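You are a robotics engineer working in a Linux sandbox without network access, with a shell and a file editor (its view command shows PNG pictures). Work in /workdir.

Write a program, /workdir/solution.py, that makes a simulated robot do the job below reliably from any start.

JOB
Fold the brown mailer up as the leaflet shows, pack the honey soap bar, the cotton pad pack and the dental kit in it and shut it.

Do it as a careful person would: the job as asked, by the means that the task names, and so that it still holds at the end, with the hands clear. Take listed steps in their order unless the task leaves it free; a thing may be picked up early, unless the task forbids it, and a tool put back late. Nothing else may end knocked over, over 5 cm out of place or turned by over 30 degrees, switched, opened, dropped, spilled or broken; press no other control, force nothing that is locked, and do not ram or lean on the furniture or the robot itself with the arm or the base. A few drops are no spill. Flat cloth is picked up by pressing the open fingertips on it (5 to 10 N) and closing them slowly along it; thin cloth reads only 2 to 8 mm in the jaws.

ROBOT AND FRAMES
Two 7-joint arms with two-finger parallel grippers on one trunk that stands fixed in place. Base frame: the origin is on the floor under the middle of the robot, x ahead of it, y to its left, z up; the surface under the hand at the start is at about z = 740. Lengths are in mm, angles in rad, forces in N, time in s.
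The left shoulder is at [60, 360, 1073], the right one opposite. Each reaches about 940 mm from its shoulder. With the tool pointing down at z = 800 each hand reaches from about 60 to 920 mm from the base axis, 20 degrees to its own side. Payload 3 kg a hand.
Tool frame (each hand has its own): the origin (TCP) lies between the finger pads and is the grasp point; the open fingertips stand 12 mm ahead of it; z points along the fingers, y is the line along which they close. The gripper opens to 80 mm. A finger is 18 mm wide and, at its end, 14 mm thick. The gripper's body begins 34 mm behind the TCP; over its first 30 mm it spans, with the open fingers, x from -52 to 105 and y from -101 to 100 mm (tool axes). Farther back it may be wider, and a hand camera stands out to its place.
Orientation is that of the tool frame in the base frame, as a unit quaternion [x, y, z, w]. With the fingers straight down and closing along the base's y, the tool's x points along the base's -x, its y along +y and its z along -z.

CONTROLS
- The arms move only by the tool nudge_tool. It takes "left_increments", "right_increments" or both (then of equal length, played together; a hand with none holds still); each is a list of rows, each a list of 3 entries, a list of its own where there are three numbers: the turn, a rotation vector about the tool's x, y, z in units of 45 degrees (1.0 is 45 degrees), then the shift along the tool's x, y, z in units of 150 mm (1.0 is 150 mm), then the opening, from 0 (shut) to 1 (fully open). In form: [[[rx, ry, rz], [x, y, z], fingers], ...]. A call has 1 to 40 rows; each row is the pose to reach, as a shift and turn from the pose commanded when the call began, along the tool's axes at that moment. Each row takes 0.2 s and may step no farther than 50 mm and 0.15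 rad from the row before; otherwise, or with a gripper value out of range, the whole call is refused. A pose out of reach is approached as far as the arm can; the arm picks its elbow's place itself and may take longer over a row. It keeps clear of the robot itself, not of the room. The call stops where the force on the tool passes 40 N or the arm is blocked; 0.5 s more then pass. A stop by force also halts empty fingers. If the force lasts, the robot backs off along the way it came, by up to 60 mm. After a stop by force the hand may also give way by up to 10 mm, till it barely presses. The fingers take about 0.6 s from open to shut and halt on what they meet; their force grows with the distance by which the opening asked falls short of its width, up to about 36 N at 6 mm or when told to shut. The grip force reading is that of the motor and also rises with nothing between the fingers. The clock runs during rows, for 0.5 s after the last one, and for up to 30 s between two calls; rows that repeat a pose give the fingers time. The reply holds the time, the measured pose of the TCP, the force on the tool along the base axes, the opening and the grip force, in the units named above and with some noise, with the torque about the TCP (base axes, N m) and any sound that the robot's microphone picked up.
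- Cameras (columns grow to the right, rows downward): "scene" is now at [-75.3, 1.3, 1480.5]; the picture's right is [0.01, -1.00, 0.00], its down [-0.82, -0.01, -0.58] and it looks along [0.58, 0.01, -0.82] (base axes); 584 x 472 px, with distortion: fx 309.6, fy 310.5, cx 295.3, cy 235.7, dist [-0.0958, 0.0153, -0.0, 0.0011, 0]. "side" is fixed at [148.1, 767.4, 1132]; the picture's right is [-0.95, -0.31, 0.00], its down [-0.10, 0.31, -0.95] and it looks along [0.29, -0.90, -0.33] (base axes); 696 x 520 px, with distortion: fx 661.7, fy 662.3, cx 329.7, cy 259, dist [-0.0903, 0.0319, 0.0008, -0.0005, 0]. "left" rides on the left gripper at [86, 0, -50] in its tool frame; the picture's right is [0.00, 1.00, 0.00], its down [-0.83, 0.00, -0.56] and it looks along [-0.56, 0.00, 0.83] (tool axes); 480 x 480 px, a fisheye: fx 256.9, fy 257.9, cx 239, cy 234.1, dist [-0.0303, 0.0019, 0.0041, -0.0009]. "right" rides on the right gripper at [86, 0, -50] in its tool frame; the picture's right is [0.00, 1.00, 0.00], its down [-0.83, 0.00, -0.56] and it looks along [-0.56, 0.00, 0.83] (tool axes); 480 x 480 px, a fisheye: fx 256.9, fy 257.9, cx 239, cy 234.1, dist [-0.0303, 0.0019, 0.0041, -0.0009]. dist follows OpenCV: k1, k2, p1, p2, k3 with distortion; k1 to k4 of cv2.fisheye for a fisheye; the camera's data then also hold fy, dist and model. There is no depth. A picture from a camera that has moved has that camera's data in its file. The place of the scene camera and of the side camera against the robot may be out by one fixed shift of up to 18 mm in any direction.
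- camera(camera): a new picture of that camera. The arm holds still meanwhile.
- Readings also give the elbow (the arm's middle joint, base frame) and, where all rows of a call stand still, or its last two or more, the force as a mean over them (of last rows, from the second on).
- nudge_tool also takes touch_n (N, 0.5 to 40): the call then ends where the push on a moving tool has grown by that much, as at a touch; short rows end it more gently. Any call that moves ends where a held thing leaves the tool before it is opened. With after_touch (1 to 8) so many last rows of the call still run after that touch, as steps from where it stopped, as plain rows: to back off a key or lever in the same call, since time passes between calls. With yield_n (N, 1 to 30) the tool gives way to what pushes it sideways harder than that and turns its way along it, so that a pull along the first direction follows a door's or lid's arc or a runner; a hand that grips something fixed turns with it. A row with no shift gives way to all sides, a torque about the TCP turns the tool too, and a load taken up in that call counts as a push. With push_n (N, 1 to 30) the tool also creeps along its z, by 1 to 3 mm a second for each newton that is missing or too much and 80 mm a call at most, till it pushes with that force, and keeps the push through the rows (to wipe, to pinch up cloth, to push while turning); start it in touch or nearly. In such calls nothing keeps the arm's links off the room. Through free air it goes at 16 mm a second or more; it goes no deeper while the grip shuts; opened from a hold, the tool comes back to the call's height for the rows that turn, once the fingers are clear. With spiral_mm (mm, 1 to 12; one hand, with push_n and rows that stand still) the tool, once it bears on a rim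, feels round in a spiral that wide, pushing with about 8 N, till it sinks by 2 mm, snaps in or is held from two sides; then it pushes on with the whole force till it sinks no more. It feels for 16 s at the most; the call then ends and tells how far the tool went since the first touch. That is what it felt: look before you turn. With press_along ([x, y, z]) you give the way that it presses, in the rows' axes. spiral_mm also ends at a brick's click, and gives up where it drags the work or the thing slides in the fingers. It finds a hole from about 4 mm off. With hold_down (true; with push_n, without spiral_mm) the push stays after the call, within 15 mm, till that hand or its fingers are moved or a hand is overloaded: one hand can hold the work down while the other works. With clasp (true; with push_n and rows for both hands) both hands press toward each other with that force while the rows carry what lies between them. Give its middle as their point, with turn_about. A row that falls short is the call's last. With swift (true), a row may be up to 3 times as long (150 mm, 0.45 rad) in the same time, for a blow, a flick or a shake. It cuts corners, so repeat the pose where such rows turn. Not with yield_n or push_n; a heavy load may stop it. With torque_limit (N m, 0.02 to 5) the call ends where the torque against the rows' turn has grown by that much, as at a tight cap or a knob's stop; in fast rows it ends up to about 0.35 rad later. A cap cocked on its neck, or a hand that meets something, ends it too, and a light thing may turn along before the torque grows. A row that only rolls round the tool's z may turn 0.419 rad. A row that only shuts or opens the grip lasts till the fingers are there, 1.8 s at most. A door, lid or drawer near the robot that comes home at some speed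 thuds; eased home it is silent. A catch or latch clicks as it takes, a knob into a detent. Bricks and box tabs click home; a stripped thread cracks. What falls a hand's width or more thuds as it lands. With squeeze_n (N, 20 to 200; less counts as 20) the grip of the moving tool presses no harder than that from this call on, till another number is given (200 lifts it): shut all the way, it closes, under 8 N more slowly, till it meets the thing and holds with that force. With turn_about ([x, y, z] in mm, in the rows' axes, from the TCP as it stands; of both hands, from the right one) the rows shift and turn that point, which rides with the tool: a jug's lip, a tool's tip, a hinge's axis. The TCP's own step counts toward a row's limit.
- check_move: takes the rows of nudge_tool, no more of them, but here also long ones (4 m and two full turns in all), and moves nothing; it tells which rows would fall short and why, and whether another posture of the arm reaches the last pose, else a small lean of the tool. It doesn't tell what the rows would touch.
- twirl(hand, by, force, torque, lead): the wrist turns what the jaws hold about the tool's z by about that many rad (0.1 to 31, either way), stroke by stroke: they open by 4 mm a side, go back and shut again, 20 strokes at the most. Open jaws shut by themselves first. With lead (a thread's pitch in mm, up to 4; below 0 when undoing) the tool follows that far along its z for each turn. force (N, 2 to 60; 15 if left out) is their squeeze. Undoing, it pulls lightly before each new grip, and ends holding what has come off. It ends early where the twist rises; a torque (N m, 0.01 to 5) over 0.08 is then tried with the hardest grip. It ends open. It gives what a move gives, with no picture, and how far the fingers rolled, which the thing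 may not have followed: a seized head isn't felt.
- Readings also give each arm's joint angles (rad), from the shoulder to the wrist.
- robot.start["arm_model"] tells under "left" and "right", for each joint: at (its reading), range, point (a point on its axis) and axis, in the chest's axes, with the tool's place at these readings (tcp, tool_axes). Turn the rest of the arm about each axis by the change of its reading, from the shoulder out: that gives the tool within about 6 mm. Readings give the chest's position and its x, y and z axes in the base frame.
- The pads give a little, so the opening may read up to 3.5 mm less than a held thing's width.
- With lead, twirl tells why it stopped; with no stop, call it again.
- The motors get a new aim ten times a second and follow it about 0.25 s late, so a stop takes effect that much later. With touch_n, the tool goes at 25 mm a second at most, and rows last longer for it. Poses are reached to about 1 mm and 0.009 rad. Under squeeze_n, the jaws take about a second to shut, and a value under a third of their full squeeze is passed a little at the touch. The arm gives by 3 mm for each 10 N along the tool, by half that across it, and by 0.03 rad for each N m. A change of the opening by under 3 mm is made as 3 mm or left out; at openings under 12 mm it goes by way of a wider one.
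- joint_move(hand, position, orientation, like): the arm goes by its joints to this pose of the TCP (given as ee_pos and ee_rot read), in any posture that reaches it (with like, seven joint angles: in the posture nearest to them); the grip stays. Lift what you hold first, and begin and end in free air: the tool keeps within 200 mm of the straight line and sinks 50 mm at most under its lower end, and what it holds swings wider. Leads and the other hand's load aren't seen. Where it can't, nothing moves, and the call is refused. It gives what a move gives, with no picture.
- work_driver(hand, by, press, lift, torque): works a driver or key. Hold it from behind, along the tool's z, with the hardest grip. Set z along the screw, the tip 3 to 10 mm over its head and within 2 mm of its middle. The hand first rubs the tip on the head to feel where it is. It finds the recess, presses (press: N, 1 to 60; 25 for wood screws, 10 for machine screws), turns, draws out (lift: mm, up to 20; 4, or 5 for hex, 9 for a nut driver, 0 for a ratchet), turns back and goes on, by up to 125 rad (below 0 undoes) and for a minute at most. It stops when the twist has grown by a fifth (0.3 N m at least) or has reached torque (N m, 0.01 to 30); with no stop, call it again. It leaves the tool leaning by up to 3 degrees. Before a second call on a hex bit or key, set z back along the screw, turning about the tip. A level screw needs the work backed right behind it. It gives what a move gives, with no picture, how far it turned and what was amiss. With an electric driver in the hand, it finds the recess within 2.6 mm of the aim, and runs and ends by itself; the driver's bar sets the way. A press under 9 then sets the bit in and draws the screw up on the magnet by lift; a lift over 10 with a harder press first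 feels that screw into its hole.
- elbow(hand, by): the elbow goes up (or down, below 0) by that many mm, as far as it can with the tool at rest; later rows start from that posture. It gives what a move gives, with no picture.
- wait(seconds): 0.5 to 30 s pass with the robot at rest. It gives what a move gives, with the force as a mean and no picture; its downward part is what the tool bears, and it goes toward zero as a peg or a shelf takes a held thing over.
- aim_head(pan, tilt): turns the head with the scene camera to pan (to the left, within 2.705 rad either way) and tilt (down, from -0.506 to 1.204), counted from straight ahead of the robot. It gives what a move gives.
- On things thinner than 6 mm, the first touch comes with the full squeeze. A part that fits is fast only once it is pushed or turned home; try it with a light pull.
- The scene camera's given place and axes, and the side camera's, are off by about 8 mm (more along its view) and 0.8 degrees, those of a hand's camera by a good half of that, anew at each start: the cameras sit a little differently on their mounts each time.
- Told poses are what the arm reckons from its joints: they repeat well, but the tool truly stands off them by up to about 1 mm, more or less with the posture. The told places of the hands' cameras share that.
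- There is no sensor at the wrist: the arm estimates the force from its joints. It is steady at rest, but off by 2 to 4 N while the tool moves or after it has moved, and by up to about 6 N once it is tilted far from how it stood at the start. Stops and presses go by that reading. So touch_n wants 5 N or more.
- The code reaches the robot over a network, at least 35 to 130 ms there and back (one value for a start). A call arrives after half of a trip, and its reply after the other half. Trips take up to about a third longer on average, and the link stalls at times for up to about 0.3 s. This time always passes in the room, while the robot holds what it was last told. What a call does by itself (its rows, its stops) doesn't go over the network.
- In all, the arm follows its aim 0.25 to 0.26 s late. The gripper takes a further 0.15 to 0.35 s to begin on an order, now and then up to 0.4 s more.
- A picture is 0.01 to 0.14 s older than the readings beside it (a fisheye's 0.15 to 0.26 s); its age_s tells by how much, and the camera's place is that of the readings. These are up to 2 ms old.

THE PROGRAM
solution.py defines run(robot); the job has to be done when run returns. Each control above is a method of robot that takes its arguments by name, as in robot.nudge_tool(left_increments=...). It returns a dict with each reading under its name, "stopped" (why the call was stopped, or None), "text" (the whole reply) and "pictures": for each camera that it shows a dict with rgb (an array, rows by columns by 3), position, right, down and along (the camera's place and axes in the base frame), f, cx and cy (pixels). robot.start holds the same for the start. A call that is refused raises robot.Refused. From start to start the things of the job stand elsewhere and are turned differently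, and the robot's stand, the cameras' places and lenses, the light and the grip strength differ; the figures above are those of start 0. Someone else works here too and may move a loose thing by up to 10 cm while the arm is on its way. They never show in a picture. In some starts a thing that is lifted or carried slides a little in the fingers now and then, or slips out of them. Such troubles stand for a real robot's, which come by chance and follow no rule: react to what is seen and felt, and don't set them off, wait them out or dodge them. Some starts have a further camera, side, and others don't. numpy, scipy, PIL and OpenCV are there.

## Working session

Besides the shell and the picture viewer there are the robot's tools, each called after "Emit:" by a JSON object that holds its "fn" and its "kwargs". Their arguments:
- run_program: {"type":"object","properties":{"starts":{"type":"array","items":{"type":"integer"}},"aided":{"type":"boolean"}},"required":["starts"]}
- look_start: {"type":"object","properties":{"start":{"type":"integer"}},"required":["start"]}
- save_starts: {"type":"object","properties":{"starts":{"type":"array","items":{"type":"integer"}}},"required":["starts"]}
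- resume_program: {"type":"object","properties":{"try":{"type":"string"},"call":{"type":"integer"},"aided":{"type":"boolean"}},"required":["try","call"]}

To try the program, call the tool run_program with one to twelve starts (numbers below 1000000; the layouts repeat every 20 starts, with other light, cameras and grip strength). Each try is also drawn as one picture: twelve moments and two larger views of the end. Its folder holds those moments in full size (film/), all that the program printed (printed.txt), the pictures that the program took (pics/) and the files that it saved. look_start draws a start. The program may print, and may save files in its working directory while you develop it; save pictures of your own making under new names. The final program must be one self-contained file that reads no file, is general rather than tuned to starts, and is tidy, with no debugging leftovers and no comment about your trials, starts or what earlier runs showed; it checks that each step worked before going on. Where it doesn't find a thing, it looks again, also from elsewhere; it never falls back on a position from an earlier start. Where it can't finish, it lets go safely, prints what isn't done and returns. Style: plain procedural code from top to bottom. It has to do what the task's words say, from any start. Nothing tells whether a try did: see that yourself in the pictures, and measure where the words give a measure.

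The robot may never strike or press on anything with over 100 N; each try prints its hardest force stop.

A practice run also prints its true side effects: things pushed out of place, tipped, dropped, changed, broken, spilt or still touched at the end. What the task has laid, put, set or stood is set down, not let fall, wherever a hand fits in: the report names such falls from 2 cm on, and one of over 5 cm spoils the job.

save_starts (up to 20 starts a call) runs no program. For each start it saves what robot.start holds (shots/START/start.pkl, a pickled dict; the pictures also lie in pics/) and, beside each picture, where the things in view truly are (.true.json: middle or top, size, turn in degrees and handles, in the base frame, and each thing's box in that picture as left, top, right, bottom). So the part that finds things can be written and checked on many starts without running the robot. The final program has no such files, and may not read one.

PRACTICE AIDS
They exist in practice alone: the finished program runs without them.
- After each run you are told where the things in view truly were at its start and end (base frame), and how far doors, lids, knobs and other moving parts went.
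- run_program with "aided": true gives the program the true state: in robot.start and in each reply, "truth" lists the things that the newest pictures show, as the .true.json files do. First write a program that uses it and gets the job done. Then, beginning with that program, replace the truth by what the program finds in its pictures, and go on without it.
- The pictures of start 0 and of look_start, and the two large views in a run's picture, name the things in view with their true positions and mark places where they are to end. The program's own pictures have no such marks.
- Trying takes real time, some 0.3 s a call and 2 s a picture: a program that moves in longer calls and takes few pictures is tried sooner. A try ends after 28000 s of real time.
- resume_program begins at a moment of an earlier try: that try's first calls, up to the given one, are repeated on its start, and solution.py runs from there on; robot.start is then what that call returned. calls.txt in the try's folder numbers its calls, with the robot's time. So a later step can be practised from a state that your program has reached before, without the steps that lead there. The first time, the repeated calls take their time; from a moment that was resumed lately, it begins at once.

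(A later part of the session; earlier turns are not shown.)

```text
truly, parts that move: brown mailer back wall turns from 90 (shut) to 0 (open) degrees: -0 at the start, -0 to 137.7 on the way, 91.2 at the end; brown mailer right back ear turns from 90 (shut) to 0 (open) degrees: 0 at the start, 0 to 161 on the way, 89.5 at the end; brown mailer right outer wall turns from 90 (shut) to 0 (open) degrees: -0 at the start, -0 to 90.3 on the way, 89.6 at the end; brown mailer lid turns from 90 (shut) to 0 (open) degrees: -0 at the start, -73.1 to 85.1 on the way, 48.9 at the end; brown mailer right wall top turns from 90 (shut) to 0 (open) degrees: 0 at the start, 0 to 97.9 on the way, 88.5 at the end; brown mailer right lid wing turns from 90 (shut) to 0 (open) degrees: 0 at the start, -1.1 to 155.4 on the way, 91.9 at the end; brown mailer front wall turns from 90 (shut) to 0 (open) degrees: 0 at the start, -36.5 to 120 on the way, 90.6 at the end; brown mailer right front ear turns from 90 (shut) to 0 (open) degrees: -0 at the start, -0 to 158.2 on the way, 89.5 at the end
Not done: put the tuck flap in, and the steps after it.

start 175: the program ran to its end; ended at 866 s after 331 calls; force stops 0; side effects: none; picture: runs/087_start175/film.png
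truly, at the start (base frame, mm): brown mailer middle [509.0, -188.0, 741.0], turned -111.0 degrees; honey soap bar middle [473.0, 116.0, 753.0], turned -64.0 degrees; brown mailer inside top [513.0, -190.0, 743.0], turned -111.0 degrees; cotton pad pack middle [553.0, 138.0, 752.0], turned -71.0 degrees; dental kit middle [624.0, 158.0, 752.0], turned -77.0 degrees; welcome goods tray middle [545.0, 136.0, 744.0], turned -74.0 degrees; brown mailer back wall middle [594.0, -220.0, 741.0], turned to -0.0 degrees (shut 90.0, open 0.0); brown mailer lid middle [676.0, -252.0, 741.0], turned to -0.0 degrees (shut 90.0, open 0.0); brown mailer right lid wing middle [637.0, -356.0, 741.0], turned to 0.0 degrees (shut 90.0, open 0.0); brown mailer right back ear middle [549.0, -332.0, 741.0], turned to 0.0 degrees (shut 90.0, open 0.0); brown mailer left lid wing middle [716.0, -148.0, 741.0], turned to 0.0 degrees (shut 90.0, open 0.0); brown mailer tuck flap middle [755.0, -282.0, 741.0], turned to -0.0 degrees (shut 90.0, open 0.0); brown mailer left back ear middle [635.0, -107.0, 741.0], turned to 0.0 degrees (shut 90.0, open 0.0); brown mailer right outer wall middle [463.0, -311.0, 741.0], turned to -0.0 degrees (shut 90.0, open 0.0); brown mailer left inner wall middle [582.0, 1.0, 741.0], turned to 0.0 degrees (shut 90.0, open 0.0); brown mailer left outer wall middle [556.0, -66.0, 741.0], turned to -0.0 degrees (shut 90.0, open 0.0)
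truly, at the end (base frame, mm): brown mailer middle [425.0, -118.0, 741.0], turned -85.0 degrees; honey soap bar middle [455.0, -77.0, 752.0], turned -85.0 degrees; brown mailer inside top [429.0, -117.0, 743.0], turned -85.0 degrees; cotton pad pack middle [460.0, -158.0, 751.0], turned -86.0 degrees; dental kit middle [417.0, -114.0, 751.0], turned -85.0 degrees; brown mailer left wall top middle [417.0, -23.0, 807.0], turned to 87.7 degrees (shut 90.0, open 0.0); brown mailer right wall top middle [433.0, -213.0, 807.0], turned to 89.3 degrees (shut 90.0, open 0.0); brown mailer left outer wall middle [417.0, -19.0, 774.0], turned to 89.6 degrees (shut 90.0, open 0.0); brown mailer right front ear middle [400.0, -215.0, 773.0], turned to 89.5 degrees (shut 90.0, open 0.0); brown mailer right outer wall middle [433.0, -216.0, 774.0], turned to 89.6 degrees (shut 90.0, open 0.0); brown mailer left lid wing middle [419.0, -32.0, 780.0], turned to 91.9 degrees (shut 90.0, open 0.0); brown mailer right lid wing middle [433.0, -204.0, 780.0], turned to 91.9 degrees (shut 90.0, open 0.0); brown mailer left inner wall middle [418.0, -27.0, 775.0], turned to 91.6 degrees (shut 90.0, open 0.0); brown mailer left front ear middle [385.0, -25.0, 773.0], turned to 89.5 degrees (shut 90.0, open 0.0); brown mailer right inner wall middle [432.0, -209.0, 775.0], turned to 90.0 degrees (shut 90.0, open 0.0); brown mailer left back ear middle [449.0, -20.0, 772.0], turned to 89.5 degrees (shut 90.0, open 0.0)
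truly, parts that move: brown mailer back wall turns from 90 (shut) to 0 (open) degrees: -0 at the start, -0 to 138 on the way, 91.1 at the end; brown mailer lid turns from 90 (shut) to 0 (open) degrees: -0 at the start, -73.1 to 91.3 on the way, 91.3 at the end; brown mailer right lid wing turns from 90 (shut) to 0 (open) degrees: 0 at the start, -0.9 to 155.6 on the way, 91.9 at the end; brown mailer right back ear turns from 90 (shut) to 0 (open) degrees: 0 at the start, 0 to 158.6 on the way, 89.5 at the end; brown mailer left lid wing turns from 90 (shut) to 0 (open) degrees: 0 at the start, -0.8 to 155.1 on the way, 91.9 at the end; brown mailer tuck flap turns from 90 (shut) to 0 (open) degrees: -0 at the start, -0.7 to 122.1 on the way, 88.3 at the end; brown mailer left back ear turns from 90 (shut) to 0 (open) degrees: 0 at the start, -0.5 to 159 on the way, 89.5 at the end; brown mailer right outer wall turns from 90 (shut) to 0 (open) degrees: -0 at the start, -0 to 90.3 on the way, 89.6 at the end
The mailer is folded, packed and shut.

start 176: the program ran to its end; ended at 911 s after 342 calls; force stops 0; side effects: none; picture: runs/087_start176/film.png
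truly, at the start (base frame, mm): brown mailer middle [506.0, -288.0, 741.0], turned -90.0 degrees; honey soap bar middle [456.0, 165.0, 753.0], turned -173.0 degrees; brown mailer inside top [510.0, -288.0, 743.0], turned -90.0 degrees; cotton pad pack middle [451.0, 82.0, 752.0], turned 180.0 degrees; dental kit middle [447.0, 8.0, 752.0], turned 174.0 degrees; brown mailer right front ear middle [418.0, -409.0, 741.0], turned to -0.0 degrees (shut 90.0, open 0.0); brown mailer right outer wall middle [506.0, -419.0, 741.0], turned to -0.0 degrees (shut 90.0, open 0.0); brown mailer front wall middle [416.0, -288.0, 741.0], turned to 0.0 degrees (shut 90.0, open 0.0); brown mailer right wall top middle [506.0, -455.0, 741.0], turned to 0.0 degrees (shut 90.0, open 0.0); brown mailer right inner wall middle [506.0, -490.0, 741.0], turned to 0.0 degrees (shut 90.0, open 0.0); brown mailer right back ear middle [595.0, -409.0, 741.0], turned to 0.0 degrees (shut 90.0, open 0.0); brown mailer back wall middle [596.0, -288.0, 741.0], turned to -0.0 degrees (shut 90.0, open 0.0); brown mailer left front ear middle [418.0, -168.0, 741.0], turned to -0.0 degrees (shut 90.0, open 0.0); brown mailer left outer wall middle [506.0, -157.0, 741.0], turned to -0.0 degrees (shut 90.0, open 0.0); welcome goods tray middle [452.0, 90.0, 744.0], turned 177.0 degrees; brown mailer right lid wing middle [685.0, -399.0, 741.0], turned to 0.0 degrees (shut 90.0, open 0.0)
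truly, at the end (base frame, mm): brown mailer middle [404.0, -155.0, 741.0], turned -86.0 degrees; honey soap bar middle [427.0, -115.0, 752.0], turned -84.0 degrees; brown mailer inside top [408.0, -155.0, 743.0], turned -86.0 degrees; cotton pad pack middle [438.0, -193.0, 751.0], turned -86.0 degrees; dental kit middle [395.0, -152.0, 751.0], turned -84.0 degrees; brown mailer left wall top middle [397.0, -60.0, 807.0], turned to 80.7 degrees (shut 90.0, open 0.0); brown mailer right wall top middle [411.0, -250.0, 807.0], turned to 86.4 degrees (shut 90.0, open 0.0); brown mailer left outer wall middle [397.0, -57.0, 774.0], turned to 89.6 degrees (shut 90.0, open 0.0); brown mailer left lid wing middle [399.0, -70.0, 780.0], turned to 93.1 degrees (shut 90.0, open 0.0); brown mailer right front ear middle [379.0, -252.0, 773.0], turned to 89.5 degrees (shut 90.0, open 0.0); brown mailer left inner wall middle [398.0, -64.0, 776.0], turned to 98.6 degrees (shut 90.0, open 0.0); brown mailer right outer wall middle [412.0, -253.0, 774.0], turned to 89.6 degrees (shut 90.0, open 0.0); brown mailer left front ear middle [365.0, -63.0, 773.0], turned to 89.5 degrees (shut 90.0, open 0.0); brown mailer right lid wing middle [412.0, -241.0, 780.0], turned to 92.5 degrees (shut 90.0, open 0.0); welcome goods tray middle [452.0, 90.0, 744.0], turned 177.0 degrees; brown mailer right inner wall middle [411.0, -246.0, 775.0], turned to 93.0 degrees (shut 90.0, open 0.0)
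truly, parts that move: brown mailer right front ear turns from 90 (shut) to 0 (open) degrees: -0 at the start, -0 to 159.5 on the way, 89.5 at the end; brown mailer right outer wall turns from 90 (shut) to 0 (open) degrees: -0 at the start, -0 to 90.3 on the way, 89.6 at the end; brown mailer front wall turns from 90 (shut) to 0 (open) degrees: 0 at the start, -36.1 to 118.3 on the way, 89.4 at the end; brown mailer right wall top turns from 90 (shut) to 0 (open) degrees: 0 at the start, 0 to 95.3 on the way, 86.4 at the end; brown mailer right inner wall turns from 90 (shut) to 0 (open) degrees: 0 at the start, 0 to 109.8 on the way, 93 at the end; brown mailer right back ear turns from 90 (shut) to 0 (open) degrees: 0 at the start, 0 to 160.4 on the way, 89.5 at the end; brown mailer back wall turns from 90 (shut) to 0 (open) degrees: -0 at the start, -0 to 137.5 on the way, 91 at the end; brown mailer left front ear turns from 90 (shut) to 0 (open) degrees: -0 at the start, -0 to 162 on the way, 89.5 at the end
The mailer is folded, packed and shut.

start 177: the program ran to its end; ended at 875 s after 329 calls; force stops 1, the hardest at 40 N; side effects: none; picture: runs/087_start177/film.png
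truly, at the start (base frame, mm): brown mailer middle [493.0, -246.0, 741.0], turned -80.0 degrees; honey soap bar middle [609.0, 173.0, 753.0], turned 116.0 degrees; brown mailer inside top [497.0, -245.0, 743.0], turned -80.0 degrees; cotton pad pack middle [529.0, 151.0, 752.0], turned 109.0 degrees; dental kit middle [457.0, 131.0, 752.0], turned 103.0 degrees; brown mailer back wall middle [582.0, -231.0, 741.0], turned to -0.0 degrees (shut 90.0, open 0.0); brown mailer right lid wing middle [687.0, -326.0, 741.0], turned to 0.0 degrees (shut 90.0, open 0.0); brown mailer lid middle [669.0, -216.0, 741.0], turned to -0.0 degrees (shut 90.0, open 0.0); brown mailer right back ear middle [600.0, -350.0, 741.0], turned to 0.0 degrees (shut 90.0, open 0.0); brown mailer tuck flap middle [752.0, -202.0, 741.0], turned to -0.0 degrees (shut 90.0, open 0.0); welcome goods tray middle [537.0, 153.0, 744.0], turned 106.0 degrees; brown mailer right outer wall middle [514.0, -375.0, 741.0], turned to -0.0 degrees (shut 90.0, open 0.0); brown mailer right wall top middle [520.0, -410.0, 741.0], turned to 0.0 degrees (shut 90.0, open 0.0); brown mailer left lid wing middle [651.0, -107.0, 741.0], turned to 0.0 degrees (shut 90.0, open 0.0); brown mailer left back ear middle [560.0, -112.0, 741.0], turned to 0.0 degrees (shut 90.0, open 0.0); brown mailer right inner wall middle [526.0, -445.0, 741.0], turned to 0.0 degrees (shut 90.0, open 0.0)
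truly, at the end (base frame, mm): brown mailer middle [433.0, -121.0, 741.0], turned -86.0 degrees; honey soap bar middle [463.0, -77.0, 752.0], turned 93.0 degrees; brown mailer inside top [437.0, -121.0, 743.0], turned -86.0 degrees; cotton pad pack middle [468.0, -157.0, 751.0], turned 95.0 degrees; dental kit middle [427.0, -118.0, 751.0], turned 95.0 degrees; brown mailer left wall top middle [426.0, -26.0, 807.0], turned to 89.2 degrees (shut 90.0, open 0.0); brown mailer right wall top middle [440.0, -216.0, 807.0], turned to 88.7 degrees (shut 90.0, open 0.0); brown mailer right front ear middle [408.0, -218.0, 773.0], turned to 89.5 degrees (shut 90.0, open 0.0); brown mailer left outer wall middle [426.0, -23.0, 774.0], turned to 89.6 degrees (shut 90.0, open 0.0); brown mailer right outer wall middle [440.0, -219.0, 774.0], turned to 89.6 degrees (shut 90.0, open 0.0); brown mailer left lid wing middle [428.0, -35.0, 780.0], turned to 91.7 degrees (shut 90.0, open 0.0); brown mailer right lid wing middle [440.0, -206.0, 780.0], turned to 93.4 degrees (shut 90.0, open 0.0); brown mailer left front ear middle [394.0, -29.0, 773.0], turned to 89.5 degrees (shut 90.0, open 0.0); brown mailer left inner wall middle [426.0, -30.0, 775.0], turned to 90.2 degrees (shut 90.0, open 0.0); brown mailer right inner wall middle [440.0, -212.0, 775.0], turned to 90.6 degrees (shut 90.0, open 0.0); brown mailer left back ear middle [457.0, -24.0, 772.0], turned to 89.5 degrees (shut 90.0, open 0.0)
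truly, parts that move: brown mailer back wall turns from 90 (shut) to 0 (open) degrees: -0 at the start, -0 to 138 on the way, 91.1 at the end; brown mailer right lid wing turns from 90 (shut) to 0 (open) degrees: 0 at the start, -0.8 to 157.4 on the way, 93.4 at the end; brown mailer lid turns from 90 (shut) to 0 (open) degrees: -0 at the start, -73.8 to 91.3 on the way, 91.3 at the end; brown mailer right back ear turns from 90 (shut) to 0 (open) degrees: 0 at the start, 0 to 160.7 on the way, 89.5 at the end; brown mailer tuck flap turns from 90 (shut) to 0 (open) degrees: -0 at the start, -1.3 to 122.1 on the way, 88.3 at the end; brown mailer right outer wall turns from 90 (shut) to 0 (open) degrees: -0 at the start, -0 to 89.9 on the way, 89.6 at the end; brown mailer right wall top turns from 90 (shut) to 0 (open) degrees: 0 at the start, 0 to 98.1 on the way, 88.7 at the end; brown mailer left lid wing turns from 90 (shut) to 0 (open) degrees: 0 at the start, -1.4 to 154.6 on the way, 91.7 at the end
The mailer is folded, packed and shut.

start 178: the program ran to its end; ended at 856 s after 325 calls; force stops 0; side effects: none; picture: runs/087_start178/film.png
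truly, at the start (base frame, mm): brown mailer middle [505.0, -161.0, 741.0], turned -86.0 degrees; honey soap bar middle [500.0, 195.0, 753.0], turned -99.0 degrees; brown mailer inside top [509.0, -160.0, 743.0], turned -86.0 degrees; cotton pad pack middle [578.0, 167.0, 752.0], turned -106.0 degrees; dental kit middle [648.0, 143.0, 752.0], turned -112.0 degrees; brown mailer right back ear middle [603.0, -274.0, 741.0], turned to 0.0 degrees (shut 90.0, open 0.0); welcome goods tray middle [571.0, 170.0, 744.0], turned -109.0 degrees; brown mailer right outer wall middle [515.0, -291.0, 741.0], turned to -0.0 degrees (shut 90.0, open 0.0); brown mailer right wall top middle [518.0, -327.0, 741.0], turned to 0.0 degrees (shut 90.0, open 0.0); brown mailer right inner wall middle [520.0, -362.0, 741.0], turned to 0.0 degrees (shut 90.0, open 0.0); brown mailer right lid wing middle [692.0, -258.0, 741.0], turned to 0.0 degrees (shut 90.0, open 0.0); brown mailer back wall middle [595.0, -154.0, 741.0], turned to -0.0 degrees (shut 90.0, open 0.0); brown mailer right front ear middle [426.0, -288.0, 741.0], turned to -0.0 degrees (shut 90.0, open 0.0); brown mailer lid middle [683.0, -147.0, 741.0], turned to -0.0 degrees (shut 90.0, open 0.0); brown mailer left inner wall middle [489.0, 41.0, 741.0], turned to 0.0 degrees (shut 90.0, open 0.0); brown mailer front wall middle [415.0, -168.0, 741.0], turned to 0.0 degrees (shut 90.0, open 0.0)
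truly, at the end (base frame, mm): brown mailer middle [431.0, -121.0, 741.0], turned -85.0 degrees; honey soap bar middle [461.0, -81.0, 752.0], turned -85.0 degrees; brown mailer inside top [435.0, -120.0, 743.0], turned -85.0 degrees; cotton pad pack middle [465.0, -160.0, 751.0], turned -86.0 degrees; dental kit middle [423.0, -116.0, 751.0], turned -85.0 degrees; brown mailer left wall top middle [424.0, -26.0, 807.0], turned to 89.1 degrees (shut 90.0, open 0.0); brown mailer right wall top middle [439.0, -216.0, 807.0], turned to 88.1 degrees (shut 90.0, open 0.0); brown mailer left outer wall middle [423.0, -23.0, 774.0], turned to 89.6 degrees (shut 90.0, open 0.0); brown mailer left lid wing middle [425.0, -34.0, 780.0], turned to 91.2 degrees (shut 90.0, open 0.0); brown mailer right front ear middle [406.0, -218.0, 773.0], turned to 89.5 degrees (shut 90.0, open 0.0); brown mailer right outer wall middle [439.0, -219.0, 774.0], turned to 89.6 degrees (shut 90.0, open 0.0); brown mailer left inner wall middle [424.0, -30.0, 775.0], turned to 90.2 degrees (shut 90.0, open 0.0); brown mailer left front ear middle [391.0, -29.0, 773.0], turned to 89.5 degrees (shut 90.0, open 0.0); brown mailer right lid wing middle [439.0, -206.0, 780.0], turned to 92.3 degrees (shut 90.0, open 0.0); brown mailer right inner wall middle [438.0, -212.0, 775.0], turned to 91.3 degrees (shut 90.0, open 0.0); brown mailer left back ear middle [455.0, -24.0, 772.0], turned to 89.5 degrees (shut 90.0, open 0.0)
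truly, parts that move: brown mailer right back ear turns from 90 (shut) to 0 (open) degrees: 0 at the start, 0 to 160.6 on the way, 89.5 at the end; brown mailer right outer wall turns from 90 (shut) to 0 (open) degrees: -0 at the start, -0 to 90.3 on the way, 89.6 at the end; brown mailer right wall top turns from 90 (shut) to 0 (open) degrees: 0 at the start, 0 to 98 on the way, 88.1 at the end; brown mailer right inner wall turns from 90 (shut) to 0 (open) degrees: 0 at the start, 0 to 102.6 on the way, 91.3 at the end; brown mailer right lid wing turns from 90 (shut) to 0 (open) degrees: 0 at the start, -0.6 to 155.7 on the way, 92.3 at the end; brown mailer back wall turns from 90 (shut) to 0 (open) degrees: -0 at the start, -0 to 138.1 on the way, 91.1 at the end; brown mailer right front ear turns from 90 (shut) to 0 (open) degrees: -0 at the start, -0 to 160 on the way, 89.5 at the end; brown mailer lid turns from 90 (shut) to 0 (open) degrees: -0 at the start, -72.7 to 91.2 on the way, 91.2 at the end
The mailer is folded, packed and shut.

start 179: the program ran to its end; ended at 929 s after 341 calls; force stops 0; side effects: none; picture: runs/087_start179/film.png
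truly, at the start (base frame, mm): brown mailer middle [499.0, -199.0, 741.0], turned -103.0 degrees; honey soap bar middle [497.0, 249.0, 753.0], turned -173.0 degrees; brown mailer inside top [503.0, -200.0, 743.0], turned -103.0 degrees; cotton pad pack middle [494.0, 166.0, 752.0], turned -179.0 degrees; dental kit middle [491.0, 92.0, 752.0], turned 175.0 degrees; brown mailer back wall middle [587.0, -219.0, 741.0], turned to -0.0 degrees (shut 90.0, open 0.0); brown mailer front wall middle [411.0, -179.0, 741.0], turned to 0.0 degrees (shut 90.0, open 0.0); brown mailer right outer wall middle [470.0, -327.0, 741.0], turned to -0.0 degrees (shut 90.0, open 0.0); brown mailer right back ear middle [559.0, -336.0, 741.0], turned to 0.0 degrees (shut 90.0, open 0.0); brown mailer right front ear middle [386.0, -297.0, 741.0], turned to -0.0 degrees (shut 90.0, open 0.0); brown mailer right wall top middle [462.0, -362.0, 741.0], turned to 0.0 degrees (shut 90.0, open 0.0); brown mailer left outer wall middle [528.0, -71.0, 741.0], turned to -0.0 degrees (shut 90.0, open 0.0); brown mailer left back ear middle [612.0, -101.0, 741.0], turned to 0.0 degrees (shut 90.0, open 0.0); brown mailer lid middle [673.0, -238.0, 741.0], turned to -0.0 degrees (shut 90.0, open 0.0); brown mailer left front ear middle [439.0, -62.0, 741.0], turned to -0.0 degrees (shut 90.0, open 0.0); brown mailer right inner wall middle [454.0, -396.0, 741.0], turned to 0.0 degrees (shut 90.0, open 0.0)
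truly, at the end (base frame, mm): brown mailer middle [426.0, -120.0, 741.0], turned -85.0 degrees; honey soap bar middle [454.0, -77.0, 752.0], turned -84.0 degrees; brown mailer inside top [430.0, -120.0, 743.0], turned -85.0 degrees; cotton pad pack middle [461.0, -157.0, 751.0], turned -86.0 degrees; dental kit middle [418.0, -114.0, 751.0], turned -84.0 degrees; brown mailer left wall top middle [418.0, -25.0, 807.0], turned to 83.6 degrees (shut 90.0, open 0.0); brown mailer right wall top middle [435.0, -215.0, 807.0], turned to 89.5 degrees (shut 90.0, open 0.0); brown mailer left outer wall middle [417.0, -22.0, 774.0], turned to 89.6 degrees (shut 90.0, open 0.0); brown mailer right front ear middle [403.0, -218.0, 773.0], turned to 89.5 degrees (shut 90.0, open 0.0); brown mailer left lid wing middle [420.0, -34.0, 780.0], turned to 91.2 degrees (shut 90.0, open 0.0); brown mailer right outer wall middle [435.0, -218.0, 774.0], turned to 89.6 degrees (shut 90.0, open 0.0); brown mailer left inner wall middle [418.0, -29.0, 775.0], turned to 95.7 degrees (shut 90.0, open 0.0); brown mailer right lid wing middle [435.0, -206.0, 780.0], turned to 93.0 degrees (shut 90.0, open 0.0); brown mailer left front ear middle [386.0, -28.0, 773.0], turned to 89.5 degrees (shut 90.0, open 0.0); brown mailer right inner wall middle [434.0, -211.0, 775.0], turned to 89.9 degrees (shut 90.0, open 0.0); brown mailer left back ear middle [449.0, -23.0, 772.0], turned to 89.5 degrees (shut 90.0, open 0.0)
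truly, parts that move: brown mailer back wall turns from 90 (shut) to 0 (open) degrees: -0 at the start, -0 to 137.4 on the way, 91 at the end; brown mailer front wall turns from 90 (shut) to 0 (open) degrees: 0 at the start, -35.5 to 117.4 on the way, 89.3 at the end; brown mailer right outer wall turns from 90 (shut) to 0 (open) degrees: -0 at the start, -0 to 90.4 on the way, 89.6 at the end; brown mailer right back ear turns from 90 (shut) to 0 (open) degrees: 0 at the start, 0 to 159.9 on the way, 89.5 at the end; brown mailer right front ear turns from 90 (shut) to 0 (open) degrees: -0 at the start, -0 to 160.1 on the way, 89.5 at the end; brown mailer right wall top turns from 90 (shut) to 0 (open) degrees: 0 at the start, 0 to 93.7 on the way, 89.5 at the end; brown mailer left outer wall turns from 90 (shut) to 0 (open) degrees: -0 at the start, -2.4 to 90.4 on the way, 89.6 at the end; brown mailer left back ear turns from 90 (shut) to 0 (open) degrees: 0 at the start, -0.2 to 159.2 on the way, 89.5 at the end
The mailer is folded, packed and shut.

start 180: the program ran to its end; ended at 877 s after 326 calls; force stops 0; side effects: none; picture: runs/087_start180/film.png
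truly, at the start (base frame, mm): brown mailer middle [403.0, -194.0, 741.0], turned -76.0 degrees; honey soap bar middle [544.0, 147.0, 753.0], turned 45.0 degrees; brown mailer inside top [407.0, -193.0, 743.0], turned -76.0 degrees; cotton pad pack middle [496.0, 215.0, 752.0], turned 38.0 degrees; dental kit middle [453.0, 276.0, 752.0], turned 32.0 degrees; welcome goods tray middle [500.0, 209.0, 744.0], turned 35.0 degrees; mailer leaflet middle [835.0, -217.0, 873.0], turned -96.0 degrees; brown mailer right lid wing middle [604.0, -258.0, 741.0], turned to 0.0 degrees (shut 90.0, open 0.0); brown mailer tuck flap middle [658.0, -129.0, 741.0], turned to -0.0 degrees (shut 90.0, open 0.0); brown mailer lid middle [576.0, -150.0, 741.0], turned to -0.0 degrees (shut 90.0, open 0.0); brown mailer right back ear middle [519.0, -289.0, 741.0], turned to 0.0 degrees (shut 90.0, open 0.0); brown mailer back wall middle [491.0, -172.0, 741.0], turned to -0.0 degrees (shut 90.0, open 0.0); brown mailer left lid wing middle [549.0, -43.0, 741.0], turned to 0.0 degrees (shut 90.0, open 0.0); brown mailer left back ear middle [459.0, -56.0, 741.0], turned to 0.0 degrees (shut 90.0, open 0.0); brown mailer right outer wall middle [436.0, -321.0, 741.0], turned to -0.0 degrees (shut 90.0, open 0.0); brown mailer left inner wall middle [353.0, 1.0, 741.0], turned to 0.0 degrees (shut 90.0, open 0.0)
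truly, at the end (base frame, mm): brown mailer middle [428.0, -116.0, 741.0], turned -86.0 degrees; honey soap bar middle [457.0, -78.0, 752.0], turned 95.0 degrees; brown mailer inside top [432.0, -116.0, 743.0], turned -86.0 degrees; cotton pad pack middle [462.0, -156.0, 751.0], turned 93.0 degrees; dental kit middle [421.0, -113.0, 751.0], turned 94.0 degrees; brown mailer left wall top middle [422.0, -21.0, 807.0], turned to 86.2 degrees (shut 90.0, open 0.0); brown mailer right wall top middle [434.0, -211.0, 807.0], turned to 89.0 degrees (shut 90.0, open 0.0); brown mailer left outer wall middle [422.0, -18.0, 774.0], turned to 89.6 degrees (shut 90.0, open 0.0); brown mailer left lid wing middle [424.0, -31.0, 780.0], turned to 93.7 degrees (shut 90.0, open 0.0); brown mailer right front ear middle [402.0, -213.0, 773.0], turned to 89.5 degrees (shut 90.0, open 0.0); brown mailer left inner wall middle [422.0, -25.0, 775.0], turned to 93.2 degrees (shut 90.0, open 0.0); brown mailer left front ear middle [390.0, -23.0, 773.0], turned to 89.5 degrees (shut 90.0, open 0.0); brown mailer right outer wall middle [434.0, -215.0, 774.0], turned to 89.6 degrees (shut 90.0, open 0.0); brown mailer right lid wing middle [435.0, -203.0, 780.0], turned to 90.3 degrees (shut 90.0, open 0.0); brown mailer right inner wall middle [434.0, -207.0, 775.0], turned to 90.4 degrees (shut 90.0, open 0.0); brown mailer left back ear middle [453.0, -19.0, 772.0], turned to 89.5 degrees (shut 90.0, open 0.0)
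truly, parts that move: brown mailer right lid wing turns from 90 (shut) to 0 (open) degrees: 0 at the start, -1.2 to 152.4 on the way, 90.3 at the end; brown mailer tuck flap turns from 90 (shut) to 0 (open) degrees: -0 at the start, -0.7 to 120.2 on the way, 88.3 at the end; brown mailer lid turns from 90 (shut) to 0 (open) degrees: -0 at the start, -72.8 to 91.3 on the way, 91.3 at the end; brown mailer right back ear turns from 90 (shut) to 0 (open) degrees: 0 at the start, 0 to 159.9 on the way, 89.5 at the end; brown mailer back wall turns from 90 (shut) to 0 (open) degrees: -0 at the start, -0 to 138 on the way, 91 at the end; brown mailer left lid wing turns from 90 (shut) to 0 (open) degrees: 0 at the start, -1.2 to 157.9 on the way, 93.7 at the end; brown mailer left back ear turns from 90 (shut) to 0 (open) degrees: 0 at the start, -0.4 to 158.2 on the way, 89.5 at the end; brown mailer right outer wall turns from 90 (shut) to 0 (open) degrees: -0 at the start, -0 to 90.1 on the way, 89.6 at the end
The mailer is folded, packed and shut.

start 181: the program ran to its end; ended at 902 s after 341 calls; force stops 0; side effects: none; picture: runs/087_start181/film.png
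truly, at the start (base frame, mm): brown mailer middle [409.0, -166.0, 741.0], turned -62.0 degrees; honey soap bar middle [533.0, 259.0, 753.0], turned 152.0 degrees; brown mailer inside top [412.0, -164.0, 743.0], turned -62.0 degrees; cotton pad pack middle [482.0, 193.0, 752.0], turned 145.0 degrees; dental kit middle [436.0, 135.0, 752.0], turned 139.0 degrees; brown mailer right lid wing middle [618.0, -181.0, 741.0], turned to 0.0 degrees (shut 90.0, open 0.0); brown mailer right back ear middle [543.0, -231.0, 741.0], turned to 0.0 degrees (shut 90.0, open 0.0); mailer leaflet middle [851.0, -134.0, 873.0], turned -70.0 degrees; brown mailer right inner wall middle [502.0, -345.0, 741.0], turned to 0.0 degrees (shut 90.0, open 0.0); brown mailer right wall top middle [486.0, -313.0, 741.0], turned to 0.0 degrees (shut 90.0, open 0.0); brown mailer right outer wall middle [469.0, -282.0, 741.0], turned to -0.0 degrees (shut 90.0, open 0.0); brown mailer lid middle [567.0, -83.0, 741.0], turned to -0.0 degrees (shut 90.0, open 0.0); welcome goods tray middle [487.0, 200.0, 744.0], turned 142.0 degrees; brown mailer back wall middle [488.0, -124.0, 741.0], turned to -0.0 degrees (shut 90.0, open 0.0); brown mailer tuck flap middle [642.0, -43.0, 741.0], turned to -0.0 degrees (shut 90.0, open 0.0); brown mailer right front ear middle [386.0, -314.0, 741.0], turned to -0.0 degrees (shut 90.0, open 0.0)
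truly, at the end (base frame, mm): brown mailer middle [427.0, -119.0, 741.0], turned -86.0 degrees; honey soap bar middle [453.0, -78.0, 752.0], turned -85.0 degrees; brown mailer inside top [431.0, -119.0, 743.0], turned -86.0 degrees; cotton pad pack middle [461.0, -160.0, 751.0], turned -87.0 degrees; dental kit middle [419.0, -112.0, 751.0], turned -85.0 degrees; brown mailer left wall top middle [420.0, -24.0, 807.0], turned to 87.8 degrees (shut 90.0, open 0.0); brown mailer right wall top middle [434.0, -214.0, 807.0], turned to 89.5 degrees (shut 90.0, open 0.0); brown mailer left outer wall middle [419.0, -21.0, 774.0], turned to 89.6 degrees (shut 90.0, open 0.0); brown mailer right front ear middle [402.0, -216.0, 773.0], turned to 89.5 degrees (shut 90.0, open 0.0); brown mailer left lid wing middle [421.0, -33.0, 780.0], turned to 93.1 degrees (shut 90.0, open 0.0); brown mailer right outer wall middle [434.0, -217.0, 774.0], turned to 89.6 degrees (shut 90.0, open 0.0); brown mailer left inner wall middle [420.0, -28.0, 775.0], turned to 91.6 degrees (shut 90.0, open 0.0); brown mailer left front ear middle [388.0, -27.0, 773.0], turned to 89.5 degrees (shut 90.0, open 0.0); brown mailer right lid wing middle [435.0, -205.0, 780.0], turned to 92.0 degrees (shut 90.0, open 0.0); brown mailer right inner wall middle [434.0, -210.0, 775.0], turned to 89.9 degrees (shut 90.0, open 0.0); brown mailer left back ear middle [451.0, -22.0, 772.0], turned to 89.5 degrees (shut 90.0, open 0.0)
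truly, parts that move: brown mailer right lid wing turns from 90 (shut) to 0 (open) degrees: 0 at the start, -0.9 to 155.3 on the way, 92 at the end; brown mailer right back ear turns from 90 (shut) to 0 (open) degrees: 0 at the start, 0 to 159.7 on the way, 89.5 at the end; brown mailer right inner wall turns from 90 (shut) to 0 (open) degrees: 0 at the start, 0 to 105.9 on the way, 89.9 at the end; brown mailer right wall top turns from 90 (shut) to 0 (open) degrees: 0 at the start, 0 to 98 on the way, 89.5 at the end; brown mailer right outer wall turns from 90 (shut) to 0 (open) degrees: -0 at the start, -0.1 to 90 on the way, 89.6 at the end; brown mailer lid turns from 90 (shut) to 0 (open) degrees: -0 at the start, -73.9 to 91.3 on the way, 91.3 at the end; brown mailer back wall turns from 90 (shut) to 0 (open) degrees: -0 at the start, -0 to 137.9 on the way, 91.1 at the end; brown mailer tuck flap turns from 90 (shut) to 0 (open) degrees: -0 at the start, -0.1 to 120.4 on the way, 88.3 at the end
The mailer is folded, packed and shut.

start 182: the program ran to its end; ended at 895 s after 333 calls; force stops 0; side effects: none; picture: runs/087_start182/film.png
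truly, at the start (base frame, mm): brown mailer middle [403.0, -296.0, 741.0], turned -85.0 degrees; honey soap bar middle [514.0, 89.0, 753.0], turned 104.0 degrees; brown mailer inside top [407.0, -296.0, 743.0], turned -85.0 degrees; cotton pad pack middle [431.0, 82.0, 752.0], turned 98.0 degrees; dental kit middle [357.0, 77.0, 752.0], turned 92.0 degrees; brown mailer right back ear middle [502.0, -408.0, 741.0], turned to 0.0 degrees (shut 90.0, open 0.0); brown mailer back wall middle [492.0, -288.0, 741.0], turned to -0.0 degrees (shut 90.0, open 0.0); brown mailer right lid wing middle [591.0, -390.0, 741.0], turned to 0.0 degrees (shut 90.0, open 0.0); brown mailer right outer wall middle [415.0, -427.0, 741.0], turned to -0.0 degrees (shut 90.0, open 0.0); brown mailer lid middle [580.0, -280.0, 741.0], turned to -0.0 degrees (shut 90.0, open 0.0); welcome goods tray middle [439.0, 83.0, 744.0], turned 94.0 degrees; brown mailer right wall top middle [418.0, -463.0, 741.0], turned to 0.0 degrees (shut 90.0, open 0.0); brown mailer right inner wall middle [422.0, -498.0, 741.0], turned to 0.0 degrees (shut 90.0, open 0.0); brown mailer right front ear middle [326.0, -425.0, 741.0], turned to -0.0 degrees (shut 90.0, open 0.0); brown mailer tuck flap middle [665.0, -272.0, 741.0], turned to -0.0 degrees (shut 90.0, open 0.0); brown mailer left back ear middle [480.0, -168.0, 741.0], turned to 0.0 degrees (shut 90.0, open 0.0)
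truly, at the end (base frame, mm): brown mailer middle [429.0, -129.0, 741.0], turned -87.0 degrees; honey soap bar middle [458.0, -92.0, 752.0], turned 92.0 degrees; brown mailer inside top [433.0, -129.0, 743.0], turned -87.0 degrees; cotton pad pack middle [462.0, -168.0, 751.0], turned 92.0 degrees; dental kit middle [422.0, -127.0, 751.0], turned 93.0 degrees; brown mailer left wall top middle [424.0, -34.0, 807.0], turned to 84.4 degrees (shut 90.0, open 0.0); brown mailer right wall top middle [433.0, -224.0, 807.0], turned to 88.9 degrees (shut 90.0, open 0.0); welcome goods tray middle [439.0, 83.0, 744.0], turned 94.0 degrees; brown mailer left outer wall middle [424.0, -30.0, 774.0], turned to 89.6 degrees (shut 90.0, open 0.0); brown mailer right outer wall middle [434.0, -227.0, 774.0], turned to 89.6 degrees (shut 90.0, open 0.0); brown mailer right front ear middle [401.0, -225.0, 773.0], turned to 89.5 degrees (shut 90.0, open 0.0); brown mailer left lid wing middle [425.0, -43.0, 780.0], turned to 92.6 degrees (shut 90.0, open 0.0); brown mailer right lid wing middle [434.0, -215.0, 780.0], turned to 92.0 degrees (shut 90.0, open 0.0); brown mailer left inner wall middle [424.0, -38.0, 775.0], turned to 94.9 degrees (shut 90.0, open 0.0); brown mailer left front ear middle [391.0, -36.0, 773.0], turned to 89.5 degrees (shut 90.0, open 0.0); brown mailer right inner wall middle [433.0, -220.0, 775.0], turned to 90.4 degrees (shut 90.0, open 0.0)
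truly, parts that move: brown mailer right back ear turns from 90 (shut) to 0 (open) degrees: 0 at the start, 0 to 158.9 on the way, 89.5 at the end; brown mailer back wall turns from 90 (shut) to 0 (open) degrees: -0 at the start, -0 to 137.7 on the way, 91.1 at the end; brown mailer right lid wing turns from 90 (shut) to 0 (open) degrees: 0 at the start, -0.7 to 155.6 on the way, 92 at the end; brown mailer right outer wall turns from 90 (shut) to 0 (open) degrees: -0 at the start, -0 to 89.9 on the way, 89.6 at the end; brown mailer lid turns from 90 (shut) to 0 (open) degrees: -0 at the start, -72.8 to 91.3 on the way, 91.3 at the end; brown mailer right wall top turns from 90 (shut) to 0 (open) degrees: 0 at the start, 0 to 98.2 on the way, 88.9 at the end; brown mailer right inner wall turns from 90 (shut) to 0 (open) degrees: 0 at the start, 0 to 106.2 on the way, 90.4 at the end; brown mailer right front ear turns from 90 (shut) to 0 (open) degrees: -0 at the start, -0 to 160.3 on the way, 89.5 at the end
The mailer is folded, packed and shut.

start 183: the program ran to its end; ended at 874 s after 326 calls; force stops 0; side effects: none; picture: runs/087_start183/film.png
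truly, at the start (base frame, mm): brown mailer middle [557.0, -254.0, 741.0], turned -83.0 degrees; honey soap bar middle [725.0, 81.0, 753.0], turned 105.0 degrees; brown mailer inside top [561.0, -253.0, 743.0], turned -83.0 degrees; cotton pad pack middle [642.0, 73.0, 752.0], turned 99.0 degrees; dental kit middle [568.0, 66.0, 752.0], turned 93.0 degrees; brown mailer right front ear middle [484.0, -384.0, 741.0], turned to -0.0 degrees (shut 90.0, open 0.0); brown mailer front wall middle [468.0, -265.0, 741.0], turned to 0.0 degrees (shut 90.0, open 0.0); brown mailer right outer wall middle [573.0, -384.0, 741.0], turned to -0.0 degrees (shut 90.0, open 0.0); brown mailer right wall top middle [578.0, -419.0, 741.0], turned to 0.0 degrees (shut 90.0, open 0.0); brown mailer right inner wall middle [582.0, -454.0, 741.0], turned to 0.0 degrees (shut 90.0, open 0.0); brown mailer left front ear middle [454.0, -145.0, 741.0], turned to -0.0 degrees (shut 90.0, open 0.0); brown mailer right back ear middle [660.0, -362.0, 741.0], turned to 0.0 degrees (shut 90.0, open 0.0); welcome goods tray middle [650.0, 74.0, 744.0], turned 95.0 degrees; brown mailer back wall middle [647.0, -243.0, 741.0], turned to -0.0 degrees (shut 90.0, open 0.0); brown mailer left outer wall middle [541.0, -124.0, 741.0], turned to -0.0 degrees (shut 90.0, open 0.0); brown mailer left inner wall middle [532.0, -53.0, 741.0], turned to 0.0 degrees (shut 90.0, open 0.0)
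truly, at the end (base frame, mm): brown mailer middle [455.0, -130.0, 741.0], turned -86.0 degrees; honey soap bar middle [484.0, -93.0, 752.0], turned 93.0 degrees; brown mailer inside top [459.0, -129.0, 743.0], turned -86.0 degrees; cotton pad pack middle [487.0, -169.0, 751.0], turned 94.0 degrees; dental kit middle [445.0, -127.0, 751.0], turned 94.0 degrees; brown mailer left wall top middle [448.0, -35.0, 807.0], turned to 85.3 degrees (shut 90.0, open 0.0); brown mailer right wall top middle [462.0, -225.0, 807.0], turned to 89.6 degrees (shut 90.0, open 0.0); brown mailer left outer wall middle [448.0, -31.0, 774.0], turned to 89.6 degrees (shut 90.0, open 0.0); brown mailer right front ear middle [430.0, -227.0, 773.0], turned to 89.5 degrees (shut 90.0, open 0.0); brown mailer left lid wing middle [450.0, -43.0, 780.0], turned to 90.1 degrees (shut 90.0, open 0.0); brown mailer right outer wall middle [462.0, -228.0, 774.0], turned to 89.6 degrees (shut 90.0, open 0.0); brown mailer left inner wall middle [448.0, -39.0, 775.0], turned to 94.0 degrees (shut 90.0, open 0.0); brown mailer right lid wing middle [462.0, -215.0, 780.0], turned to 93.1 degrees (shut 90.0, open 0.0); brown mailer left front ear middle [416.0, -37.0, 773.0], turned to 89.5 degrees (shut 90.0, open 0.0); brown mailer right inner wall middle [462.0, -221.0, 775.0], turned to 89.7 degrees (shut 90.0, open 0.0); brown mailer left back ear middle [479.0, -33.0, 772.0], turned to 89.5 degrees (shut 90.0, open 0.0)
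truly, parts that move: brown mailer right front ear turns from 90 (shut) to 0 (open) degrees: -0 at the start, -0 to 159.3 on the way, 89.5 at the end; brown mailer front wall turns from 90 (shut) to 0 (open) degrees: 0 at the start, -36.6 to 118.3 on the way, 89.3 at the end; brown mailer right outer wall turns from 90 (shut) to 0 (open) degrees: -0 at the start, -0.1 to 90.3 on the way, 89.6 at the end; brown mailer right wall top turns from 90 (shut) to 0 (open) degrees: 0 at the start, 0 to 98 on the way, 89.6 at the end; brown mailer right inner wall turns from 90 (shut) to 0 (open) degrees: 0 at the start, 0 to 108.2 on the way, 89.7 at the end; brown mailer left front ear turns from 90 (shut) to 0 (open) degrees: -0 at the start, -0 to 159.5 on the way, 89.5 at the end; brown mailer right back ear turns from 90 (shut) to 0 (open) degrees: 0 at the start, 0 to 160.5 on the way, 89.5 at the end; brown mailer back wall turns from 90 (shut) to 0 (open) degrees: -0 at the start, -0 to 137.6 on the way, 91 at the end
The mailer is folded, packed and shut.
```

View /workdir/runs/087_start174/film.png

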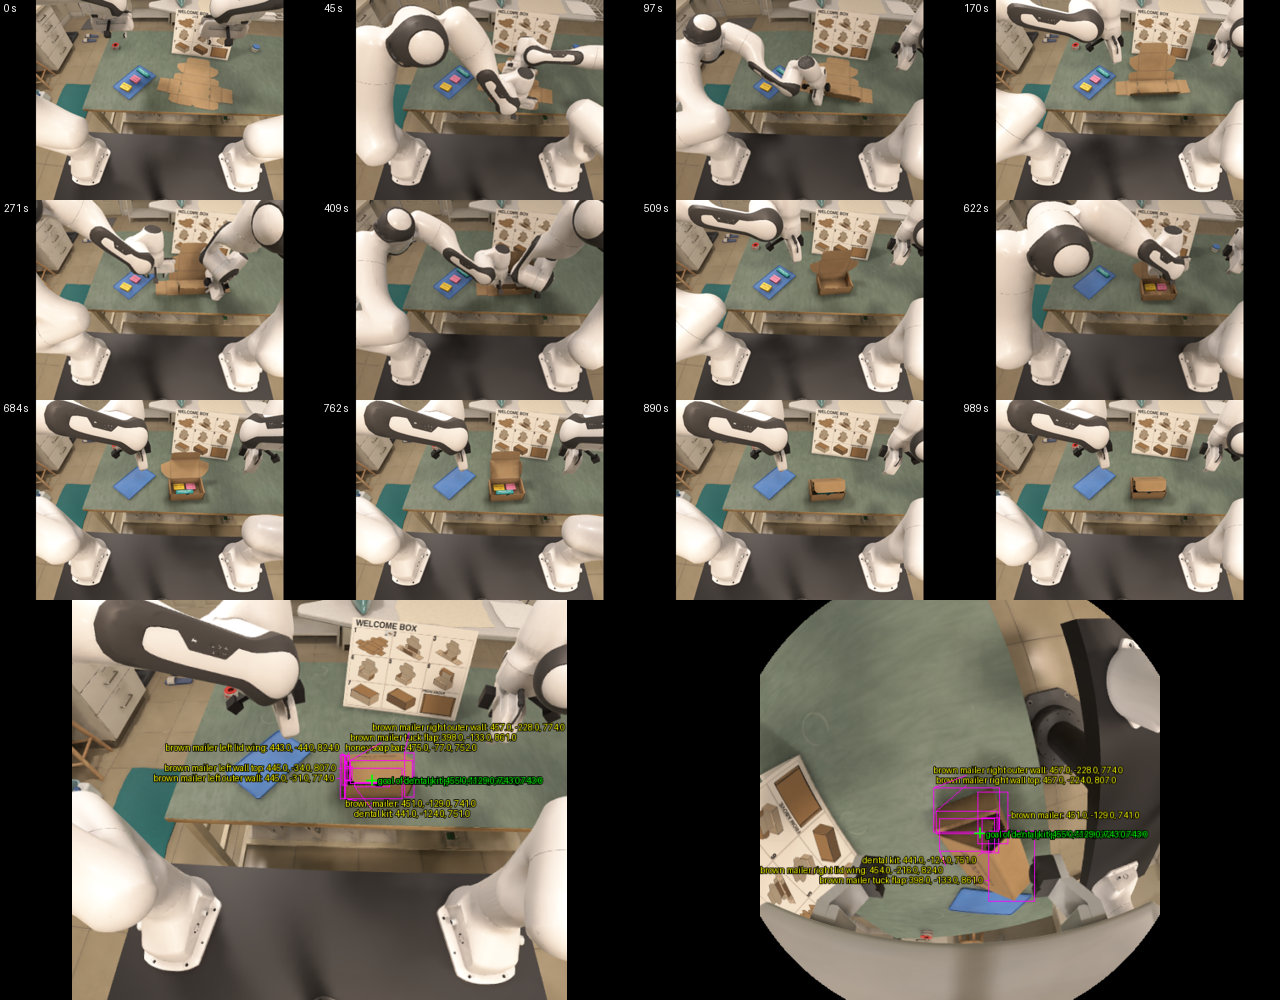

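```bash
cd /workdir && cat runs/087_start174/printed.txt; ls runs/087_start174 runs/087_start174/pics | head -120; tail -90 runs/087_start174/calls.txt | cut -c1-260
```

```text
Not done: put the tuck flap in, and the steps after it.
runs/087_start174:
calls.txt
film
film.png
pics
printed.txt
solution.py

runs/087_start174/pics:
000_left.json
000_left.png
000_right.json
000_right.png
000_scene.json
000_scene.png
000_side.json
000_side.png
002_scene.json
002_scene.png
004_left.json
004_left.png
005_right.json
005_right.png
008_left.json
008_left.png
009_right.json
009_right.png
011_left.json
011_left.png
012_right.json
012_right.png
019_scene.json
019_scene.png
020_left.json
020_left.png
021_right.json
021_right.png
048_scene.json
048_scene.png
049_left.json
049_left.png
050_right.json
050_right.png
081_scene.json
081_scene.png
082_left.json
082_left.png
083_right.json
083_right.png
107_scene.json
107_scene.png
108_left.json
108_left.png
109_right.json
109_right.png
132_scene.json
132_scene.png
133_left.json
133_left.png
134_right.json
134_right.png
146_scene.json
146_scene.png
147_left.json
147_left.png
148_right.json
148_right.png
176_scene.json
176_scene.png
177_left.json
177_left.png
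178_right.json
178_right.png
189_scene.json
189_scene.png
190_left.json
190_left.png
191_right.json
191_right.png
214_scene.json
214_scene.png
215_left.json
215_left.png
216_right.json
216_right.png
231_scene.json
231_scene.png
232_left.json
232_left.png
233_right.json
233_right.png
237_left.json
237_left.png
239_left.json
239_left.png
242_left.json
242_left.png
252_scene.json
252_scene.png
253_left.json
253_left.png
254_right.json
254_right.png
257_left.json
257_left.png
259_left.json
259_left.png
262_left.json
262_left.png
272_scene.json
272_scene.png
273_left.json
273_left.png
274_right.json
274_right.png
277_left.json
277_left.png
279_left.json
279_left.png
282_left.json
287 761.8 s camera
288 761.9 s camera
289 766.2 s joint_move
290 773.9 s nudge_tool
291 779.5 s nudge_tool
292 788.1 s wait
293 792.7 s nudge_tool
294 801.3 s wait
295 803.1 s nudge_tool
296 806.1 s nudge_tool
297 810.3 s nudge_tool
298 810.4 s camera
299 810.5 s camera
300 810.6 s camera
301 816.3 s joint_move
302 819.6 s nudge_tool
303 822.8 s nudge_tool
304 824.0 s nudge_tool
305 827.2 s nudge_tool
306 830.0 s nudge_tool
307 831.6 s nudge_tool
308 833.4 s nudge_tool
309 835.0 s nudge_tool
310 840.6 s wait
311 843.9 s nudge_tool
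312 845.5 s nudge_tool
313 848.9 s nudge_tool
314 851.0 s nudge_tool
315 856.6 s wait
316 859.8 s nudge_tool
317 861.1 s nudge_tool
318 864.3 s nudge_tool
319 865.9 s nudge_tool
320 871.5 s wait
321 874.7 s nudge_tool
322 876.3 s nudge_tool
323 878.7 s nudge_tool
324 880.4 s nudge_tool
325 882.2 s nudge_tool
326 884.6 s nudge_tool
327 887.2 s nudge_tool
328 889.8 s nudge_tool
329 889.9 s camera
330 890.0 s camera
331 890.1 s camera
332 894.6 s nudge_tool
333 897.6 s nudge_tool
334 898.8 s nudge_tool
335 902.2 s nudge_tool
336 904.0 s nudge_tool
337 905.6 s nudge_tool
338 907.2 s nudge_tool
339 908.8 s nudge_tool
340 914.4 s wait
341 917.0 s nudge_tool
342 918.1 s nudge_tool
343 921.2 s nudge_tool
344 922.9 s nudge_tool
345 928.4 s wait
346 931.9 s nudge_tool
347 933.5 s nudge_tool
348 935.9 s nudge_tool
349 937.7 s nudge_tool
350 939.5 s nudge_tool
351 941.9 s nudge_tool
352 944.5 s nudge_tool
353 947.1 s nudge_tool
354 947.2 s camera
355 947.3 s camera
356 947.4 s camera
357 951.8 s nudge_tool
358 954.9 s nudge_tool
359 956.0 s nudge_tool
360 959.2 s nudge_tool
361 961.0 s nudge_tool
362 962.7 s nudge_tool
363 964.3 s nudge_tool
364 965.9 s nudge_tool
365 971.5 s wait
366 974.1 s nudge_tool
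367 975.7 s nudge_tool
368 978.1 s nudge_tool
369 979.4 s nudge_tool
370 981.2 s nudge_tool
371 983.8 s nudge_tool
372 986.4 s nudge_tool
373 989.0 s nudge_tool
374 989.1 s camera
375 989.2 s camera
376 989.3 s camera
```

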